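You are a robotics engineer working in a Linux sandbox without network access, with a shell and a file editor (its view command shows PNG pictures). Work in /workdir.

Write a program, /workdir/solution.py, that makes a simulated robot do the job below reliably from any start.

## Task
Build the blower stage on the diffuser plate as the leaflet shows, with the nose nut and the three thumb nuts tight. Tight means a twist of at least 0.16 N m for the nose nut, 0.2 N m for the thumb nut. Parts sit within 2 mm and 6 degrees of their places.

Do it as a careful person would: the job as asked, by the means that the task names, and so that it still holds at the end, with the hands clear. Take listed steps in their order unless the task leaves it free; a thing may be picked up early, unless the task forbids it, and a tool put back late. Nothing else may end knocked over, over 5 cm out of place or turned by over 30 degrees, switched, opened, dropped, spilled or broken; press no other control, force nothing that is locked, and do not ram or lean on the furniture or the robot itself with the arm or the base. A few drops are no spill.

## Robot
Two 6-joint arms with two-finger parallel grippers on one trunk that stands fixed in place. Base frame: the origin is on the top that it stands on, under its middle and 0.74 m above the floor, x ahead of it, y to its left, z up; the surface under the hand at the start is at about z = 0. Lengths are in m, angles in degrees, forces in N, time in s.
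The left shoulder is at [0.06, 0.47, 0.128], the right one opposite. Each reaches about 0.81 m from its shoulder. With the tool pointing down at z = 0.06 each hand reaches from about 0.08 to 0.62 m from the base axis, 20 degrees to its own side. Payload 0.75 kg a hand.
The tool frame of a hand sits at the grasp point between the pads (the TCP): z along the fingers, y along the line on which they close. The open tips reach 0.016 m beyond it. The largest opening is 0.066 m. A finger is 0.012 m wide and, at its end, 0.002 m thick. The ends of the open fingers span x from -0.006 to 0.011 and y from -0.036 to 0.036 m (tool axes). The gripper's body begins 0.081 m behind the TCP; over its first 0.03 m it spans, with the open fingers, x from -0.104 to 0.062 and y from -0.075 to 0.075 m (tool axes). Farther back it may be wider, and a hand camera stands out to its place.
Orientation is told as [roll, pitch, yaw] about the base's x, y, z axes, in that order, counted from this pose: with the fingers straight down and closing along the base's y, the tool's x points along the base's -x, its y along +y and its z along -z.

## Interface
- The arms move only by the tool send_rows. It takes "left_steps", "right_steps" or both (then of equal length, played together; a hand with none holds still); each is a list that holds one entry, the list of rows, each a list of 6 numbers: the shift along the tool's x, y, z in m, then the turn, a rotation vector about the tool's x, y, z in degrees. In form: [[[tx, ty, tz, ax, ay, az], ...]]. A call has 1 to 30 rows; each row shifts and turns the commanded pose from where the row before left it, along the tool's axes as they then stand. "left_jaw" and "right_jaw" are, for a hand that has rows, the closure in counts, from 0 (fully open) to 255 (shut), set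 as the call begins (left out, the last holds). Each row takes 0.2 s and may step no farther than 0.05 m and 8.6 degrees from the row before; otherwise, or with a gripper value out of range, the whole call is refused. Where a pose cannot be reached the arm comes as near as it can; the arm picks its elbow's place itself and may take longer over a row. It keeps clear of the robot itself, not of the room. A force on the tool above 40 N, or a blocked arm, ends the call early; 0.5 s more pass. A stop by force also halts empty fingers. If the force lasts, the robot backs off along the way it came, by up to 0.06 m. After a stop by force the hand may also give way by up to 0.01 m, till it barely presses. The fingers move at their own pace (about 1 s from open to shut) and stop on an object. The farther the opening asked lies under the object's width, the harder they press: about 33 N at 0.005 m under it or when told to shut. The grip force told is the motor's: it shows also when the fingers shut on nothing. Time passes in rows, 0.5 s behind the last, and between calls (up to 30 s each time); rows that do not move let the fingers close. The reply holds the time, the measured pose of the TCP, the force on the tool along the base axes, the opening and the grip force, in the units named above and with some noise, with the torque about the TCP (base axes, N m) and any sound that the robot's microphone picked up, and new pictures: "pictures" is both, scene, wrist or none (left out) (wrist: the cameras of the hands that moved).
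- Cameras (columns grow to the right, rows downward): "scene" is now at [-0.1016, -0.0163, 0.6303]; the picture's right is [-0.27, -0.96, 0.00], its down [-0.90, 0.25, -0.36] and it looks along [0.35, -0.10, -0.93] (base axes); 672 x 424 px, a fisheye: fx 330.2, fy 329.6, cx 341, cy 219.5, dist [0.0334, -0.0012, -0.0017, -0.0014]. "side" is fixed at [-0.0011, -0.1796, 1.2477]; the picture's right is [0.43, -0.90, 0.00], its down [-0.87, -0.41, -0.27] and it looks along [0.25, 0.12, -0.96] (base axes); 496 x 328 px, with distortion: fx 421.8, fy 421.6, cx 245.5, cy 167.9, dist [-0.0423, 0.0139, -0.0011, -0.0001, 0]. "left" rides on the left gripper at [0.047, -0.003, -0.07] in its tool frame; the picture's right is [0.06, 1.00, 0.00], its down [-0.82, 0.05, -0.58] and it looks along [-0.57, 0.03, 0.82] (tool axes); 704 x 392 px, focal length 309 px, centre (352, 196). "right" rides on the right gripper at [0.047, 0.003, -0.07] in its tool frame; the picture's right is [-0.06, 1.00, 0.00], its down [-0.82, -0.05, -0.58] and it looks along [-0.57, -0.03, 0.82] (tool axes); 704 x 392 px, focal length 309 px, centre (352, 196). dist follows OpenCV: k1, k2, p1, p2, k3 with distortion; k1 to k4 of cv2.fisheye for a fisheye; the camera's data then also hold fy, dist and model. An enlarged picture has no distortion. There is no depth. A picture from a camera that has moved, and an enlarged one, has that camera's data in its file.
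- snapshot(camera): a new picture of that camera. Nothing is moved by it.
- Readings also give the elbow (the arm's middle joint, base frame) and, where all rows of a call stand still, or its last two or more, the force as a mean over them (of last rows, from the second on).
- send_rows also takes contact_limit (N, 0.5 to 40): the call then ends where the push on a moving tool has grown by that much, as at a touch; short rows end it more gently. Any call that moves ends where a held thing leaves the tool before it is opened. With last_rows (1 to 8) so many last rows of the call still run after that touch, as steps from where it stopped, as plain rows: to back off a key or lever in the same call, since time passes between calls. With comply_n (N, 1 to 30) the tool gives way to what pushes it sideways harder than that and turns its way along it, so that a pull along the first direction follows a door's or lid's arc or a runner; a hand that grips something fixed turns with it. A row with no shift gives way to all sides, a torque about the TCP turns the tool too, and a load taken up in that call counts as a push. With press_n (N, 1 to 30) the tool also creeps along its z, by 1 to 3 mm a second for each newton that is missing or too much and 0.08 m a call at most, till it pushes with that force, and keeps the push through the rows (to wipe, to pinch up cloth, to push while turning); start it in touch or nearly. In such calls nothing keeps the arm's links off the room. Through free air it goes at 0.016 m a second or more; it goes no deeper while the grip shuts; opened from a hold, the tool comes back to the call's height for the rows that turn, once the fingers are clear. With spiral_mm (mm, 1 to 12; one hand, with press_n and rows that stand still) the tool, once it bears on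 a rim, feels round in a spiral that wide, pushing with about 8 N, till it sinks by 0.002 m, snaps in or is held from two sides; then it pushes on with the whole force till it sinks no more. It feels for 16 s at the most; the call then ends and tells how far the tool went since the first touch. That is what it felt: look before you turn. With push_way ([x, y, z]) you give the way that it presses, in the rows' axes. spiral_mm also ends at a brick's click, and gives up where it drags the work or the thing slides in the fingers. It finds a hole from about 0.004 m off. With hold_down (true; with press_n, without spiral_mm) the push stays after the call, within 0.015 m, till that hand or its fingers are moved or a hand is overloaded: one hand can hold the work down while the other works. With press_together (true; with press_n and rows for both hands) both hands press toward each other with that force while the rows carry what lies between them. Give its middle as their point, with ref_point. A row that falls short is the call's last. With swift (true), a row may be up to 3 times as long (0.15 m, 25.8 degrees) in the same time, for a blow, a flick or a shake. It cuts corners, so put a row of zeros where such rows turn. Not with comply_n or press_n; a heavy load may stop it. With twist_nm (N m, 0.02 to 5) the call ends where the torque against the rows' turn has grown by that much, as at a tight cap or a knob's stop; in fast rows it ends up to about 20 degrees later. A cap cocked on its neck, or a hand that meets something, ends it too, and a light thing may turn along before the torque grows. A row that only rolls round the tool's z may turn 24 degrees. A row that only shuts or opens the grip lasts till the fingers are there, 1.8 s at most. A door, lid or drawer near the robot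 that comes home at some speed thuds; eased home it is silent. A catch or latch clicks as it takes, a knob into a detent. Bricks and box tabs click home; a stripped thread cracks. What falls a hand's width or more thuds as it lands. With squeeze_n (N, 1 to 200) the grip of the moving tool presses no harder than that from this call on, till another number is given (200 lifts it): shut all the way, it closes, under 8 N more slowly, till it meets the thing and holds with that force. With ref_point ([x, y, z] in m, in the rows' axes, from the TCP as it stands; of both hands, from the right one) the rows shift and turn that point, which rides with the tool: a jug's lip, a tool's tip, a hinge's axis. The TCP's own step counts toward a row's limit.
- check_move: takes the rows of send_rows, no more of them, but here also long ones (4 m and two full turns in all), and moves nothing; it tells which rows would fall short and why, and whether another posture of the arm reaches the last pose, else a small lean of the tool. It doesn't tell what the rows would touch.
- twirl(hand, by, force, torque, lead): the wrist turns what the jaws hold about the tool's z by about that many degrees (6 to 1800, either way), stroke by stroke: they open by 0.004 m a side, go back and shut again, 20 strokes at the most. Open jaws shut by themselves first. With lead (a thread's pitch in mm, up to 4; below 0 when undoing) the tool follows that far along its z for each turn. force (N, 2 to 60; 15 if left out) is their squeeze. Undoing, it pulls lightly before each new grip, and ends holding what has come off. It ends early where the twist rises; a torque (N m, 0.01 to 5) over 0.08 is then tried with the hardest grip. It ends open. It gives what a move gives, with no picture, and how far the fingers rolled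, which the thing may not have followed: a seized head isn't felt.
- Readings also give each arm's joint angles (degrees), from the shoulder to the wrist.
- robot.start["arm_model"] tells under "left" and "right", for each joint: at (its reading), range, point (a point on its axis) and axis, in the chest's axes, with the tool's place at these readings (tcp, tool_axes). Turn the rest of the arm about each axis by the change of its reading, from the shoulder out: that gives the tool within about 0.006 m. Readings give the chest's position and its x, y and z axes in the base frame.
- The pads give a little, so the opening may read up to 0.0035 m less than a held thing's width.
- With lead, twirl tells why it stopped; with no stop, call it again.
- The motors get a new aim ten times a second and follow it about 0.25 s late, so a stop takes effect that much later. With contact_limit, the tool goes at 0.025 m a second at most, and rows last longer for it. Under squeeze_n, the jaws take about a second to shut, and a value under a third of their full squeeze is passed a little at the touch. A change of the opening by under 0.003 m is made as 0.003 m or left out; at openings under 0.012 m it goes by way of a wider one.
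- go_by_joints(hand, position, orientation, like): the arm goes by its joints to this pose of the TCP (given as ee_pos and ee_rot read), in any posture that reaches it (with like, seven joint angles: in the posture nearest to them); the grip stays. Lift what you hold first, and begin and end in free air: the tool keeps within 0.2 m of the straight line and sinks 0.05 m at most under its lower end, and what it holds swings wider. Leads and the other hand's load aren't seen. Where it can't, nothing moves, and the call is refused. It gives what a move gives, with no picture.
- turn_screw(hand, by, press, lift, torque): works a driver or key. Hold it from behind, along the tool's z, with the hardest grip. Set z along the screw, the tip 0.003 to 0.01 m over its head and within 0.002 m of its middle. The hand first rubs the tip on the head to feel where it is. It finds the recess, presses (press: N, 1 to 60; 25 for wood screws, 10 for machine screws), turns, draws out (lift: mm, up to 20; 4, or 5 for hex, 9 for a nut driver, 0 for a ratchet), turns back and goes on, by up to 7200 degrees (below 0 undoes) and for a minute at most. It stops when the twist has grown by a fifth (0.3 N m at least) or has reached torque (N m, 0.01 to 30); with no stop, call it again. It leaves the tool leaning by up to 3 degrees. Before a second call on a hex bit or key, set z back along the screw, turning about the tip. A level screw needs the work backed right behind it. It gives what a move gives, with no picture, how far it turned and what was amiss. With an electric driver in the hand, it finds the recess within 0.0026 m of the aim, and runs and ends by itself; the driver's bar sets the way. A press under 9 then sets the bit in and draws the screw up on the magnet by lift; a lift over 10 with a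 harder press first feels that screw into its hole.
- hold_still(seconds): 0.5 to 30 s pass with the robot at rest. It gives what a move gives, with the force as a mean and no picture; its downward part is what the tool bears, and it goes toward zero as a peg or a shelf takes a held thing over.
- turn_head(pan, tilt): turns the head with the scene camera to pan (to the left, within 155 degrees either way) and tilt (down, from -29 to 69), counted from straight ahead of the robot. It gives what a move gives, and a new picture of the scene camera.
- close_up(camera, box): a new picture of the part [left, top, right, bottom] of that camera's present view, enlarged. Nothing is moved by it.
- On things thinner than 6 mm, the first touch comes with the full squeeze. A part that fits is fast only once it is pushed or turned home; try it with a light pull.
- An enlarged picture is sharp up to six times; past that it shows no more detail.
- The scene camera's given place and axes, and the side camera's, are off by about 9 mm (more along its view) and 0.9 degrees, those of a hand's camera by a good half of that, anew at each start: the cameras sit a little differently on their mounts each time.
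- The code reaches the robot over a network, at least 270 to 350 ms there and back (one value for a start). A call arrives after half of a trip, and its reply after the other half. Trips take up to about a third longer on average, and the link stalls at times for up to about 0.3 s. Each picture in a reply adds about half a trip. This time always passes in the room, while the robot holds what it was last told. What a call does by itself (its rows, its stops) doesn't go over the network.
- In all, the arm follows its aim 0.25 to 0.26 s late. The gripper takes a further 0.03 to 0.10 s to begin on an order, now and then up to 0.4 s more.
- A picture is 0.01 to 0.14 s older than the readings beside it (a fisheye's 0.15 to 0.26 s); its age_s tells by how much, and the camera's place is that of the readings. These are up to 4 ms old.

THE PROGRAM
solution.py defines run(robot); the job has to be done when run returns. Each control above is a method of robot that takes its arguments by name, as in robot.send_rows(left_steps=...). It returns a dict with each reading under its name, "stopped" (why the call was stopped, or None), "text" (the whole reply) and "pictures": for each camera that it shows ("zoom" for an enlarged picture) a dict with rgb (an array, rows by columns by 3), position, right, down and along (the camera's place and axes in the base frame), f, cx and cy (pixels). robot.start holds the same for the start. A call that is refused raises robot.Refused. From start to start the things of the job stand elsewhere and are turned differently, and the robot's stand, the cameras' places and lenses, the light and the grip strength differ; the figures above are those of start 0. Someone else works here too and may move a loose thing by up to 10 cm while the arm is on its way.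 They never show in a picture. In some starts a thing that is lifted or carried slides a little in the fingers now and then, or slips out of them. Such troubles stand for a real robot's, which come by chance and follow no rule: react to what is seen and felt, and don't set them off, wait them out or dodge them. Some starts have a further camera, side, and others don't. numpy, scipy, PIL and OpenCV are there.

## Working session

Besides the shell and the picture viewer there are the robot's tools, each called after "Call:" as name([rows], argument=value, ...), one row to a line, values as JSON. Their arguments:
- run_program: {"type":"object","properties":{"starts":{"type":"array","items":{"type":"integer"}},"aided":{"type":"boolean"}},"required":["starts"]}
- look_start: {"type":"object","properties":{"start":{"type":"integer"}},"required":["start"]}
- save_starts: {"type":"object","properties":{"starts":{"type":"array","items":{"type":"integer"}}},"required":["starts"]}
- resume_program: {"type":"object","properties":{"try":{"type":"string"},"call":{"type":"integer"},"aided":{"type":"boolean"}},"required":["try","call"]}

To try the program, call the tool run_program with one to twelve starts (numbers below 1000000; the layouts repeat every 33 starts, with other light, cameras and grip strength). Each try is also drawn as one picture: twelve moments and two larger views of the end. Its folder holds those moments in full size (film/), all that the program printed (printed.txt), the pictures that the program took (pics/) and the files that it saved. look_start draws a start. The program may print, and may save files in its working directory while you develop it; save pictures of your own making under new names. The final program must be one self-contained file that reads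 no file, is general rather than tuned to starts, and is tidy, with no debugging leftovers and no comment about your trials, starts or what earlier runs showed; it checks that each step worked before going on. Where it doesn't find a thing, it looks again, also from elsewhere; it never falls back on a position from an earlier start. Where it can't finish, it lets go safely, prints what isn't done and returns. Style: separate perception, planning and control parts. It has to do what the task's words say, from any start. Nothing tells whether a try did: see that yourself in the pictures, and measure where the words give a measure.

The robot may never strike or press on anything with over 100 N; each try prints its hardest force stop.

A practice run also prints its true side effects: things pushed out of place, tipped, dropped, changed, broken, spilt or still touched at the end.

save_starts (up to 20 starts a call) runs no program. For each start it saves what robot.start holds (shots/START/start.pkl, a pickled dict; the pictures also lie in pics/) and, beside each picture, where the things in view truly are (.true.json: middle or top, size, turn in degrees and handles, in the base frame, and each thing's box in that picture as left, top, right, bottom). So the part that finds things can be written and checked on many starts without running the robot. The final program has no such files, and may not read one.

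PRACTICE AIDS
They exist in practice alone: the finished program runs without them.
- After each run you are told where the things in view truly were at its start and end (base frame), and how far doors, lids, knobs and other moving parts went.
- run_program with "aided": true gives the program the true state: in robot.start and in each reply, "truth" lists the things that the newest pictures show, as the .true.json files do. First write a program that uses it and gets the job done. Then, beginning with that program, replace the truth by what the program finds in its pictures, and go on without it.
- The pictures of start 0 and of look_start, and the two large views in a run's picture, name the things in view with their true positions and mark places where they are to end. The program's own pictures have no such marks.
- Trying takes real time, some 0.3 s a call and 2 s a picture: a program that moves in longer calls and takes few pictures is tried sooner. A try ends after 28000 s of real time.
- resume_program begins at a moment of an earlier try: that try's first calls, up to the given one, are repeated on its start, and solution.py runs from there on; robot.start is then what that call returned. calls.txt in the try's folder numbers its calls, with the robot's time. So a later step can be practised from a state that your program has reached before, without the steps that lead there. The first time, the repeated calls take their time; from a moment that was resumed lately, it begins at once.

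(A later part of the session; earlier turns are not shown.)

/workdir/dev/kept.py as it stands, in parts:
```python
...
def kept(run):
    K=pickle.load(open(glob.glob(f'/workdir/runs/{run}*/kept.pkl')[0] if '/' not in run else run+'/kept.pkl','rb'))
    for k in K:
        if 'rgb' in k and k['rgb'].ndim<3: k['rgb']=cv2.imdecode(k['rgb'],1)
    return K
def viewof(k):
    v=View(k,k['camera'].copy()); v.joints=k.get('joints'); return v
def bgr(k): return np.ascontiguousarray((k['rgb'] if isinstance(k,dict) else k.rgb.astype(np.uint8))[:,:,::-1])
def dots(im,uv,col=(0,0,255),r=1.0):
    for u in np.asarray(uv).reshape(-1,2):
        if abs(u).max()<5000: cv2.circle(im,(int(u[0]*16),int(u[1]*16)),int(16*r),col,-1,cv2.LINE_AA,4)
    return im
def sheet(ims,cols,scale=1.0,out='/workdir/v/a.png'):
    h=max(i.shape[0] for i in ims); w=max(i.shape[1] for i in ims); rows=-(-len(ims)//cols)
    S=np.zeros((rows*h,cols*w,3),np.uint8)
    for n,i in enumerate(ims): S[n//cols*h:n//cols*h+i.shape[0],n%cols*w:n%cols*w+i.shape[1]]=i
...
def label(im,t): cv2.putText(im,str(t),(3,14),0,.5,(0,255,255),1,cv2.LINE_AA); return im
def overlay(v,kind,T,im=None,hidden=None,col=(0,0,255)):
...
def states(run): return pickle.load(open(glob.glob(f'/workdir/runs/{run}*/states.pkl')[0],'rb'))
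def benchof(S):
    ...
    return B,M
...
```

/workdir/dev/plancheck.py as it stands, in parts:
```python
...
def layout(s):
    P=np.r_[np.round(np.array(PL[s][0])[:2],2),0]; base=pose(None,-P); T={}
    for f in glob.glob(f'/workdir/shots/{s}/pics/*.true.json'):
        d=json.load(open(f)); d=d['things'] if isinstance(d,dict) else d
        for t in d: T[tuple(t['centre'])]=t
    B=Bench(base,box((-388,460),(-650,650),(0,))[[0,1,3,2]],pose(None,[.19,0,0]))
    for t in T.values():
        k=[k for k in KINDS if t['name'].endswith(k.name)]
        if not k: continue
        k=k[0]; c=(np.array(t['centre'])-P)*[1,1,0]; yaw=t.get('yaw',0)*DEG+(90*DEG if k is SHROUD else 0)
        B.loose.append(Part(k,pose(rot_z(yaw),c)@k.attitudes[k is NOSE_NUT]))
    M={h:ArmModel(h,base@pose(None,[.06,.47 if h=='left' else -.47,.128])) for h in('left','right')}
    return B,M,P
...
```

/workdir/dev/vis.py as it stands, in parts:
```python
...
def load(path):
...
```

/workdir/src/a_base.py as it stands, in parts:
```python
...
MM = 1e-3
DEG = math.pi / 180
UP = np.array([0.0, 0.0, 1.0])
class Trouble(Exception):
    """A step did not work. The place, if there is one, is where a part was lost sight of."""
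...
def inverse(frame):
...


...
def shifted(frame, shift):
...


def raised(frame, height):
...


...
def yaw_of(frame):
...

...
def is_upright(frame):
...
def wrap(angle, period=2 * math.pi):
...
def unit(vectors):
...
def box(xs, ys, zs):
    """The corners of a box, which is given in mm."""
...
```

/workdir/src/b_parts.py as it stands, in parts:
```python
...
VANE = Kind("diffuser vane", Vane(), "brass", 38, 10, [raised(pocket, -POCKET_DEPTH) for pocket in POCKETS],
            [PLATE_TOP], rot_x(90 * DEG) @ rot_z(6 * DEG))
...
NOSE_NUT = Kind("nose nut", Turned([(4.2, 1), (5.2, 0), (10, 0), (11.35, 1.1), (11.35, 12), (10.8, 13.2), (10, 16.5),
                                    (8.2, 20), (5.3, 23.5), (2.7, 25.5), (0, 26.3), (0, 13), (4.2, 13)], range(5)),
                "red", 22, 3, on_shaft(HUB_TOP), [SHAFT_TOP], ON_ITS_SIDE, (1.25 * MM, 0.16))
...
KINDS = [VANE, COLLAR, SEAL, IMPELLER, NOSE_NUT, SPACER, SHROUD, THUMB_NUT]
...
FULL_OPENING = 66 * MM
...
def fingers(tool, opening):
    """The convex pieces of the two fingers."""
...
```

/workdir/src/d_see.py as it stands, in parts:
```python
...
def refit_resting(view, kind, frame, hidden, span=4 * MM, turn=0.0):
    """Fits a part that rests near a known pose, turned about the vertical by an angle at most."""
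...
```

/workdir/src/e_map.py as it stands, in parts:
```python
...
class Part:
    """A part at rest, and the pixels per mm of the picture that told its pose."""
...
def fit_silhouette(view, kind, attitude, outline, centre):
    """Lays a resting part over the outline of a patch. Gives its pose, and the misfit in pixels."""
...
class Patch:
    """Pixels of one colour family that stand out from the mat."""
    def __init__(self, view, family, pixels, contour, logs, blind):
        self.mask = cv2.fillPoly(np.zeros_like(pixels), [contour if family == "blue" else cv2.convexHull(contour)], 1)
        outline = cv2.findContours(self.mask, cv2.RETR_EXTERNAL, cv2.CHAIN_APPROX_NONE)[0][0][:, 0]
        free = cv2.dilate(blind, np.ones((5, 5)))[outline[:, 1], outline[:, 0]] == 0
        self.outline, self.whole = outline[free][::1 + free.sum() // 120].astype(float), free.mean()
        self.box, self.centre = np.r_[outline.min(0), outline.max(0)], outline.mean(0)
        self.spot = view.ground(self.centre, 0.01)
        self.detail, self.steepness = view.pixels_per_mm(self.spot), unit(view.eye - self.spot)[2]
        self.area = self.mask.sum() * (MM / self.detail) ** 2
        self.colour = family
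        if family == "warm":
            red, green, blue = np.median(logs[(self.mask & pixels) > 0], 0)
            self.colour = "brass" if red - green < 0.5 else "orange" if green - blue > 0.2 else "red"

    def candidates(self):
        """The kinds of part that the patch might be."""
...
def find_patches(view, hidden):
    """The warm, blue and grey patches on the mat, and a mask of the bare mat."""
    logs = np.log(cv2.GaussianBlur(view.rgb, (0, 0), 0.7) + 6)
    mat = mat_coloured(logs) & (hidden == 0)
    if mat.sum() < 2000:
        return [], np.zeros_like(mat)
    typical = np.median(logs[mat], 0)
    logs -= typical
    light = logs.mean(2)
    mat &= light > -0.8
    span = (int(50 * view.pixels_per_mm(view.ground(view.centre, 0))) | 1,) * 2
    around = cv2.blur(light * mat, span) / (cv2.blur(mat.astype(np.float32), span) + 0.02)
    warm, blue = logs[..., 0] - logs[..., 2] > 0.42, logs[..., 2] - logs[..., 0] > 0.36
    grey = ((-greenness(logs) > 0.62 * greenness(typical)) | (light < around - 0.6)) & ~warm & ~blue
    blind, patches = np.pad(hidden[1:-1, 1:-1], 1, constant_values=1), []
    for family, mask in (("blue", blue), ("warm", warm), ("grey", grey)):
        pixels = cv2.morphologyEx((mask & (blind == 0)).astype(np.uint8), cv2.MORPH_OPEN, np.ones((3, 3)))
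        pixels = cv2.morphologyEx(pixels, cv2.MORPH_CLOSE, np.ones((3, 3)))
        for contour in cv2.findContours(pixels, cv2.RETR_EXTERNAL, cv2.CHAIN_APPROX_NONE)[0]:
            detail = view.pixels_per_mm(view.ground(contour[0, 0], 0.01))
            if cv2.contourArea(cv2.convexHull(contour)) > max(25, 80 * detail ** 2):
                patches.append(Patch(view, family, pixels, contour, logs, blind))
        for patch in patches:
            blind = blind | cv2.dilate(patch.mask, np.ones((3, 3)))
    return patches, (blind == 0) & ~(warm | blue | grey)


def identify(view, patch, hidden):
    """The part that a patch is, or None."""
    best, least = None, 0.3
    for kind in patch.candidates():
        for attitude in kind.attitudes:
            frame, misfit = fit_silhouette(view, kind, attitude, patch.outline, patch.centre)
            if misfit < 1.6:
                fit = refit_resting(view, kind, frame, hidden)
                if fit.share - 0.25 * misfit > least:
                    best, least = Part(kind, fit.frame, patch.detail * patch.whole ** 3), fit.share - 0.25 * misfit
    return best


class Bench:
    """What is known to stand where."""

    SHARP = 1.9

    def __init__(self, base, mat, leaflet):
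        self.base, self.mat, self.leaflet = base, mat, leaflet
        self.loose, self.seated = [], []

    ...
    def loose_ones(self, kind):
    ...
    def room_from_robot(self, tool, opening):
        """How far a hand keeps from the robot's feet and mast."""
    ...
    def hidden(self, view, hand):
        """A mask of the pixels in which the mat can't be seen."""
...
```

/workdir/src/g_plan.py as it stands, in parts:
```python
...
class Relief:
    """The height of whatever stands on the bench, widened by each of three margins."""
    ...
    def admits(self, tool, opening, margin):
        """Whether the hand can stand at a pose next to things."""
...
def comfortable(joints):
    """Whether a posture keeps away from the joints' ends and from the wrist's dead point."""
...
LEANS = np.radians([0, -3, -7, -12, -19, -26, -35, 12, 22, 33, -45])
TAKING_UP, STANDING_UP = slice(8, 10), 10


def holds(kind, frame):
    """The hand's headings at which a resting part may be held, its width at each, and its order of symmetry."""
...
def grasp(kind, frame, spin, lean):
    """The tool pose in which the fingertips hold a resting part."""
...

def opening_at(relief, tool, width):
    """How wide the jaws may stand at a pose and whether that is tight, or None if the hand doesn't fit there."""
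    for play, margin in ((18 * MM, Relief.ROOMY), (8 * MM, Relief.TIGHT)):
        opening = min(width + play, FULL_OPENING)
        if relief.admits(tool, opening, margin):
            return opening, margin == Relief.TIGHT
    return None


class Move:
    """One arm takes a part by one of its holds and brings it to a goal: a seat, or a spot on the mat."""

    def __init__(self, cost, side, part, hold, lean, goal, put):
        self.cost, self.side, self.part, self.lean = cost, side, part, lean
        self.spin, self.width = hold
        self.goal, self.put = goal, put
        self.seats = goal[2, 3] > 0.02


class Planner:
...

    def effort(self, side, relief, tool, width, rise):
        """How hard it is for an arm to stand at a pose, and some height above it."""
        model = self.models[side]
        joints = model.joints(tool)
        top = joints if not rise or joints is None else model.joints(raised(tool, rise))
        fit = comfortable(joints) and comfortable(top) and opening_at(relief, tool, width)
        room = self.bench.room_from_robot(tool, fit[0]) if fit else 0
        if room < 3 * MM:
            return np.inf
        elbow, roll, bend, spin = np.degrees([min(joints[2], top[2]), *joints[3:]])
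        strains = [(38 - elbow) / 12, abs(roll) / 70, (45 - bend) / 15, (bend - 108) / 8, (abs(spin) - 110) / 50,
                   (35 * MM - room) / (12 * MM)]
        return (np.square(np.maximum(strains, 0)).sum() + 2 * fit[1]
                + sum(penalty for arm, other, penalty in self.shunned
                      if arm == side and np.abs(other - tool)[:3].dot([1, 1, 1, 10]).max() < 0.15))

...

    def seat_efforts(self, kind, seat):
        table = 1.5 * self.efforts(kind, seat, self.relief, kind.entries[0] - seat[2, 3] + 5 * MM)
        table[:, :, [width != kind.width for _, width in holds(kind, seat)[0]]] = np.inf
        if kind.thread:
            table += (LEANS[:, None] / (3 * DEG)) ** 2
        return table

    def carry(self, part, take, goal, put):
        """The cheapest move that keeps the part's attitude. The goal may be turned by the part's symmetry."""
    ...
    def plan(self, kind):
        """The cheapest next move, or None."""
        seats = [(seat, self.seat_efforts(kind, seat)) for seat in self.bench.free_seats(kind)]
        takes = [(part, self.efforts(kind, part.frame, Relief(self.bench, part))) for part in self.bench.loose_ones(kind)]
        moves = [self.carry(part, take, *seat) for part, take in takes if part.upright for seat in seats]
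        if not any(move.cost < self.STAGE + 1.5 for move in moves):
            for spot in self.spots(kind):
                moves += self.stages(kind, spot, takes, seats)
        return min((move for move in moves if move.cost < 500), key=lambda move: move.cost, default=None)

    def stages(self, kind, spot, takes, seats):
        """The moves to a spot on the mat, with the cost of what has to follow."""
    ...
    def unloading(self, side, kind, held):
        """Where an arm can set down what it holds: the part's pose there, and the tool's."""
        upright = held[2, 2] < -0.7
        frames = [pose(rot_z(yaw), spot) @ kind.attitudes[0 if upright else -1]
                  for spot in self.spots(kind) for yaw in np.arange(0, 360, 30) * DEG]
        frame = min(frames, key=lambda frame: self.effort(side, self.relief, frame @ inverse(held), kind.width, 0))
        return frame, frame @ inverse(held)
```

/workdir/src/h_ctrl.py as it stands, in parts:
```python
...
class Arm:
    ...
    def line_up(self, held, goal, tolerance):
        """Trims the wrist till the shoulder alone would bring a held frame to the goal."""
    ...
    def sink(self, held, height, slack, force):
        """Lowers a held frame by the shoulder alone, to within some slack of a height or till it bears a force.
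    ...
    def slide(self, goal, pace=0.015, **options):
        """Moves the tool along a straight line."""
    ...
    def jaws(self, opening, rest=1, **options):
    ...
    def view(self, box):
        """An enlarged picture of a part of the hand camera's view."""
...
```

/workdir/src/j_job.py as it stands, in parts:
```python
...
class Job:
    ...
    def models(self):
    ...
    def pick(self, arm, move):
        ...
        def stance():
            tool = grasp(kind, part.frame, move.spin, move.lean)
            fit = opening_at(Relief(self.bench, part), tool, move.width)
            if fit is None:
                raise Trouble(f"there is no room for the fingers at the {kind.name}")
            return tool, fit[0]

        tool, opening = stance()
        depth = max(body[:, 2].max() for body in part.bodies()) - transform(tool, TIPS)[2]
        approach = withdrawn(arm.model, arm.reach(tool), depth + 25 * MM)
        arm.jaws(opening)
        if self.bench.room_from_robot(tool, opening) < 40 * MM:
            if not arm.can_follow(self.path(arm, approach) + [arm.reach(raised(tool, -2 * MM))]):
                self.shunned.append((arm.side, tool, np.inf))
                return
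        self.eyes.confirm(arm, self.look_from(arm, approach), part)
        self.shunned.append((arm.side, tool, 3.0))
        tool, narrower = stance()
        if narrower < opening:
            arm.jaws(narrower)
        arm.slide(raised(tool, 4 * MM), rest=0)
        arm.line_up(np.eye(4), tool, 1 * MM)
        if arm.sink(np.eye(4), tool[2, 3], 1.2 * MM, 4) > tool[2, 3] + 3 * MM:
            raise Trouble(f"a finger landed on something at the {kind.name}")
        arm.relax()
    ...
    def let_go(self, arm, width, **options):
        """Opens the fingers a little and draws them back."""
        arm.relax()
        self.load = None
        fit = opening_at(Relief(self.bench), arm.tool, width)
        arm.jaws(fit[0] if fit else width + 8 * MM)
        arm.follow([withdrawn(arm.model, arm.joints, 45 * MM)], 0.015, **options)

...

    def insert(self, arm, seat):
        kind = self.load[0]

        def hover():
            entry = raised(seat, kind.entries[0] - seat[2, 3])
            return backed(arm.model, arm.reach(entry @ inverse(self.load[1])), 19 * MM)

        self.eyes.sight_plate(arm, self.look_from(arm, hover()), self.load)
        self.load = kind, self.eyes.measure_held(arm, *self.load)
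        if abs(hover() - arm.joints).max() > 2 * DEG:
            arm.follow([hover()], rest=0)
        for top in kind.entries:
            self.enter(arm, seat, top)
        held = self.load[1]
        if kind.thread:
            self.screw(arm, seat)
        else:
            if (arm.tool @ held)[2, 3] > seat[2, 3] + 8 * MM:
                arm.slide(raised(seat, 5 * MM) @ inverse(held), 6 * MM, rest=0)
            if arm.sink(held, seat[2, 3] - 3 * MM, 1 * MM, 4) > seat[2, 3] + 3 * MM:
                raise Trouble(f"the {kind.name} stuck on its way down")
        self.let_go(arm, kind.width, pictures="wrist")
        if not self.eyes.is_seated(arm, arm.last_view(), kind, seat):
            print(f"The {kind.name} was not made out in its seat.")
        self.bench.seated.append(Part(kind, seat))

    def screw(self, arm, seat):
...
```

```bash
cd /workdir; python3 - <<'E'
g=open('src/g_plan.py').read()
old=g[g.index('def opening_at('):g.index('class Move:')]
g=g.replace(old,'''def fit_hand(relief, tool, width, nudges=()):
    """Fits the open hand round a part: with room, else tightly, else shifted by one of the nudges.

    Gives the tool's pose, the opening and the cost of this, or None.
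    """
    ways = [(tool, 18 * MM, Relief.ROOMY, 0), (tool, 8 * MM, Relief.TIGHT, 2)]
    sideways = unit(tool[:3, 0] * [1, 1, 0])
    ways += [(shifted(tool, sideways * shift + UP * lift), play * MM, Relief.TIGHT, AWKWARD + 8 - play)
             for play in (8, 5) for shift, lift in nudges]
    for tool, play, margin, cost in ways:
        opening = round(min(width + play, FULL_OPENING), 3)
        if relief.admits(tool, opening, margin):
            return tool, opening, cost
    return None


def nudges_for(kind, width):
    """How far the fingers may stand off a part's middle and above their usual height, to get it out of a corner."""
    shifts = (0, 3.5, -3.5) if width == kind.width else (0, 6, -6, 12, -12)
    lifts = (0, 4.5) if kind.shape.height - kind.tips > 9 * MM else (0,)
    return [(shift * MM, lift * MM) for lift in lifts for shift in shifts]


''')
g=g.replace("TAKING_UP, STANDING_UP = slice(8, 10), 10\n","TAKING_UP, STANDING_UP = slice(8, 10), 10\nAWKWARD = 25\n")
old=g[g.index('    def effort(self, side'):g.index('    def seat_efforts')]
g=g.replace(old,'''    def effort(self, side, relief, tool, width, rise=0.0, nudges=()):
        """How hard it is for an arm to stand at a pose, and some height above it."""
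        model = self.models[side]
        joints = model.joints(tool)
        top = joints if not rise or joints is None else model.joints(raised(tool, rise))
        fit = comfortable(joints) and comfortable(top) and fit_hand(relief, tool, width, nudges)
        room = self.bench.room_from_robot(*fit[:2]) if fit else 0
        if room < 3 * MM:
            return np.inf
        elbow, roll, bend, spin = np.degrees([min(joints[2], top[2]), *joints[3:]])
        strains = [(38 - elbow) / 12, abs(roll) / 70, (45 - bend) / 15, (bend - 108) / 8, (abs(spin) - 110) / 50,
                   (35 * MM - room) / (12 * MM), abs(math.sin(joints[5])) * rise / 0.06]
        return (np.square(np.maximum(strains, 0)).sum() + fit[2]
                + sum(penalty for arm, other, penalty in self.shunned
                      if arm == side and np.abs(other - tool)[:3].dot([1, 1, 1, 10]).max() < 0.15))

    def efforts(self, kind, frame, relief, rise=0.0, cornered=False):
        return np.array([[[self.effort(side, relief, grasp(kind, frame, spin, lean), width, rise,
                                       nudges_for(kind, width) if cornered else ())
                           + (lean / (25 * DEG)) ** 2 for spin, width in holds(kind, frame)[0]]
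                          for lean in LEANS] for side in self.models])

    def take_efforts(self, part):
        relief = Relief(self.bench, part)
        table = self.efforts(part.kind, part.frame, relief)
        return table if table[:, :STANDING_UP].min() < AWKWARD else self.efforts(part.kind, part.frame, relief, 0, True)

''')
g=g.replace("[(part, self.efforts(kind, part.frame, Relief(self.bench, part))) for part in self.bench.loose_ones(kind)]","[(part, self.take_efforts(part)) for part in self.bench.loose_ones(kind)]")
g=g.replace("        moves = [self.carry(part, take, *seat) for part, take in takes if part.upright for seat in seats]\n","        moves = [self.carry(part, np.where(take < AWKWARD, take, np.inf), *seat)\n                 for part, take in takes if part.upright for seat in seats]\n")
g=g.replace("frame @ inverse(held), kind.width, 0))","frame @ inverse(held), kind.width))")
open('src/g_plan.py','w').write(g)
j=open('src/j_job.py').read()
j=j.replace('''            tool = grasp(kind, part.frame, move.spin, move.lean)
            fit = opening_at(Relief(self.bench, part), tool, move.width)
            if fit is None:
                raise Trouble(f"there is no room for the fingers at the {kind.name}")
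            return tool, fit[0]

        tool, opening = stance()
''','''            fit = fit_hand(Relief(self.bench, part), grasp(kind, part.frame, move.spin, move.lean), move.width,
                           () if move.seats else nudges_for(kind, move.width))
            if fit is None:
                raise Trouble(f"there is no room for the fingers at the {kind.name}")
            return fit[:2]

        planned = grasp(kind, part.frame, move.spin, move.lean)
        tool, opening = stance()
''').replace("self.shunned.append((arm.side, tool, np.inf))","self.shunned.append((arm.side, planned, np.inf))").replace("self.shunned.append((arm.side, tool, 3.0))","self.shunned.append((arm.side, planned, 3.0))")
j=j.replace('''        fit = opening_at(Relief(self.bench), arm.tool, width)
        arm.jaws(fit[0] if fit else width + 8 * MM)
''','''        fit = fit_hand(Relief(self.bench), arm.tool, width)
        arm.jaws(fit[1] if fit else width + 8 * MM)
''')
old=j[j.index("        held = self.load[1]\n        if kind.thread:"):j.index("        self.let_go(arm, kind.width, pictures")]
j=j.replace(old,'''        if kind.thread:
            self.screw(arm, seat)
        else:
            self.lower(arm, seat)
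''')
j=j.replace('''    def insert(self, arm, seat):''','''    def lower(self, arm, seat):
        """Lowers a part that has entered onto its seat, by short stages. Where it binds, the hand eases off."""
        kind, held = self.load
        for _ in range(14):
            left = (arm.tool @ held)[2, 3] - seat[2, 3]
            if left < 9 * MM:
                break
            goal = raised(seat, max(left - 13 * MM, 4 * MM))
            arm.slide(goal @ inverse(held), 4.5 * MM, rest=0)
            if (arm.tool @ held)[2, 3] > goal[2, 3] + 8 * MM:
                arm.slide(raised(seat, left + 3 * MM) @ inverse(held), 4.5 * MM, rest=0)
                arm.line_up(held, raised(seat, (arm.tool @ held)[2, 3] - seat[2, 3]), 0.45 * MM)
                arm.sink(held, goal[2, 3], 1.5 * MM, 5)
        if arm.sink(held, seat[2, 3] - 3 * MM, 1 * MM, 4) > seat[2, 3] + 3 * MM:
            raise Trouble(f"the {kind.name} stuck on its way down")

    def insert(self, arm, seat):''')
open('src/j_job.py','w').write(j)
e=open('src/e_map.py').read()
e=e.replace('''    grey = ((-greenness''','''    labels = cv2.connectedComponents((warm | (view.rgb[..., 0] > 225) & (hidden == 0)).astype(np.uint8))[1]
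    tinted = np.bincount(labels[warm], minlength=labels.max() + 1) > 0.3 * np.bincount(labels.ravel())
    warm, coloured = tinted[labels], warm
    grey = ((-greenness''')
e=e.replace("patches.append(Patch(view, family, pixels, contour, logs, blind))","patches.append(Patch(view, family, pixels & (coloured | ~warm), contour, logs, blind))")
e=e.replace("            red, green, blue = np.median(logs[(self.mask & pixels) > 0], 0)\n","            red, green, blue = np.median(logs[(self.mask & pixels if (self.mask & pixels).any() else self.mask) > 0], 0)\n")
old=e[e.index('def identify('):e.index('class Bench:')]
e=e.replace(old,'''def identify(view, patch, hidden):
    """The part that a patch is, or None."""
    best, least = None, 0.33
    for kind in patch.candidates():
        for attitude in kind.attitudes:
            frame, misfit = fit_silhouette(view, kind, attitude, patch.outline, patch.centre)
            if misfit < 1.9:
                turn = 5 * DEG if patch.colour in ("brass", "red", "blue") else 0
                fit = refit_resting(view, kind, frame, hidden, 9 * MM, turn)
                score = fit.share - 0.1 * misfit - 0.15 * (not is_upright(attitude) and kind is not NOSE_NUT)
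                if score > least:
                    best, least = Part(kind, fit.frame, score), score
    return best


''')
open('src/e_map.py','w').write(e)
E
sed -i "s/pose(None,\[.19,0,0\]))/pickle.load(open('\/workdir\/dev\/leaflets.pkl','rb'))[s])/" dev/plancheck.py
(nohup python3 dev/plancheck.py 3 5 6 7 12 14 17 19 26 28 31 > /tmp/plan.txt 2>&1 &)
cat > dev/ideval.py <<'E'
exec(open('/workdir/dev/kept.py').read())
import time,collections
ims=[]; st=collections.defaultdict(list); t0=time.time(); n=0
for run in sys.argv[1:]:
    K=kept(run); S=states(run); B,M=benchof(S[1][1]); ref=list(B.loose)
    for tag,s in S[2:]:
        for k,f,d in s['loose']:
            if KINDS[k] is VANE and is_upright(f): ref=[p if not(p.kind is VANE and not p.upright and np.linalg.norm((p.frame-f)[:2,3])<.03) else Part(VANE,f) for p in ref]
    for i,k in enumerate(K):
        if k['state']!=1: continue
        v=viewof(k); hid=B.hidden(v,fingers(k['tool'],k['opening']))
        for pt in find_patches(v,hid)[0]:
            if not pt.candidates() or pt.detail<Bench.SHARP and max(pt.box[2:]-pt.box[:2])<150: continue
            p=identify(v,pt,hid); n+=1; t=min(ref,key=lambda t:np.linalg.norm((t.middle-pt.spot)[:2])); real=np.linalg.norm((t.middle-pt.spot)[:2])<t.kind.shape.radius+.006 and t.kind.colour==pt.colour
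            ok=p and real and p.kind is t.kind and p.upright==t.upright and np.linalg.norm((t.middle-p.middle)[:2])<.006 and (p.kind not in(VANE,NOSE_NUT) or abs(wrap(yaw_of(p.frame@inverse(t.frame))))<.25)
            st[(t.kind.name if real else 'none','ok' if ok else 'miss' if p is None else 'WRONG')].append(round(p.detail,2) if p else round(pt.whole,1))
            if real and not ok or p and not ok:
                im=bgr(v); im[hid>0]//=2; dots(im,pt.outline,(255,0,0),1.5)
                if p: overlay(v,p.kind,p.frame,im)
                r=int(max(pt.box[2:]-pt.box[:2])*.5+40); ims.append(label(cv2.resize(cv2.getRectSubPix(im,(2*r,2*r),tuple(pt.centre)),(260,260)),f"{run[-2:]} {i} {p and (p.kind.name[-5:],round(float(p.detail),2))}"))
for k in sorted(st): print(k,len(st[k]),np.array(sorted(st[k]))[[0,len(st[k])//2,-1]])
print((time.time()-t0)/n)
if ims: sheet(ims[:30],6)
E
python3 dev/ideval.py 027_start{0,13,18,22}
```

```text
('diffuser vane', 'miss') 1 [0.7 0.7 0.7]
('diffuser vane', 'ok') 49 [0.55 0.87 0.99]
('impeller', 'miss') 1 [0.8 0.8 0.8]
('impeller', 'ok') 5 [0.39 0.55 0.82]
('inlet shroud', 'miss') 3 [0.7 0.8 0.8]
('inlet shroud', 'ok') 7 [0.49 0.9  0.93]
('labyrinth seal', 'ok') 4 [0.58 0.76 0.78]
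('none', 'miss') 14 [0.7 1.  1. ]
('nose nut', 'miss') 1 [1. 1. 1.]
('nose nut', 'ok') 4 [0.46 0.7  0.72]
('shaft collar', 'ok') 4 [0.68 0.78 0.79]
('spacer sleeve', 'ok') 13 [0.61 0.77 0.87]
('thumb nut', 'miss') 3 [1. 1. 1.]
('thumb nut', 'ok') 23 [0.4  0.55 0.81]
0.12663322506528912
```

View /workdir/v/a.png

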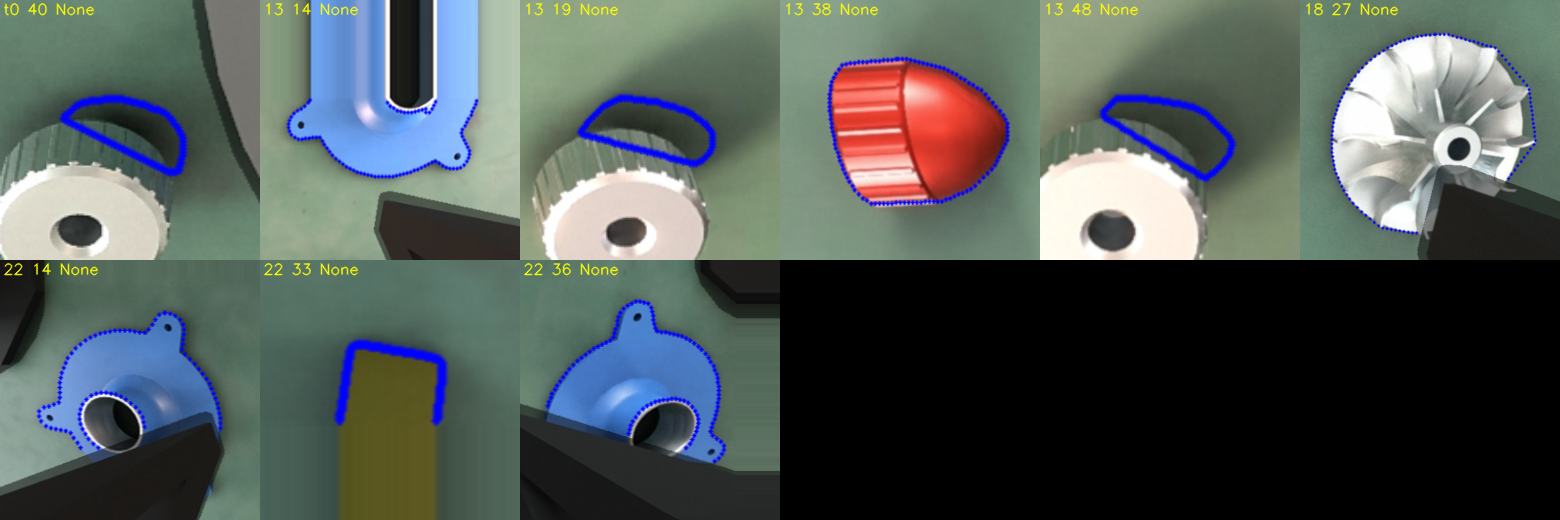

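```bash
cd /workdir; cat /tmp/plan.txt | cut -c1-260; cat > /tmp/b.py <<'E'
exec(open('/workdir/dev/kept.py').read())
K=kept('027_start13'); B,M=benchof(states('027_start13')[1][1]); ims=[]
for i in (38,59):
    k=K[i]; v=viewof(k); hid=B.hidden(v,fingers(k['tool'],k['opening']))
    for pt in find_patches(v,hid)[0]:
        print(pt.colour,pt.whole,pt.steepness,pt.area/NOSE_NUT.shape.radius**2)
        for a in NOSE_NUT.attitudes:
            f,m=fit_silhouette(v,NOSE_NUT,a,pt.outline,pt.centre); r=refit_resting(v,NOSE_NUT,f,hid,9*MM,5*DEG); print(i,m,r.share)
            im=overlay(v,NOSE_NUT,f,None,None,(255,0,0)); ims.append(overlay(v,NOSE_NUT,r.frame,im,None,(0,255,255)))
sheet(ims,2)
E
python3 /tmp/b.py
```

```text
3 [ 0.31 -0.1 ] 9 vane r0:0 l0:0 l-3:0 r-7:0 r-19:2 l22:2 l-3:3 l-26:4 r0>:32 r0:3 | coll l-19:2 | seal r0:3 | impe l-19:3 | nut l22>:10 r0:0 | slee r0:0 r0:0 r0:0 | shro r0:0 | nut r0:0 r0:0 r12>:7 r0:0
5 [0.31 0.  ] 15 vane l0:0 l0:0 l0:0 l0:0 l0:0 l0:5 l12w>:5 r0:0 r12w>:9 r0:3 l0w>:32 l0:3 | coll l12:2 | seal l0:3 | impe l0:0 | nut l0>:21 r22>:10 r0:0 | slee r0:0 r-7:1 r12:1 | shro r0:0 | nut r0:0 r-3:3 r0>:4 l0:0
6 [ 0.31 -0.1 ] 13 vane r0:0 l-3:0 r0:2 l-26:3 l0:3 r22:4 l0w>:4 r0:0 l0w>:4 r0:0 l0>:7 r0:3 | coll l-19:2 | seal l-12:4 | impe l-19:3 | nut l22>:10 r0:0 | slee r0:0 r0:0 r12:3 | shro r0:0 | nut r0:0 r0:0 r0:0
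red 1.0 0.9438804833394101 4.929921043705233
38 1.6555541767876156 0.36363636363636365
38 1.4197654620777513 0.15172413793103448
red 1.0 0.9539831113195644 4.496139400090764
59 1.645265114245148 0.36764705882352944
59 0.35859210109724393 0.6230769230769231
```

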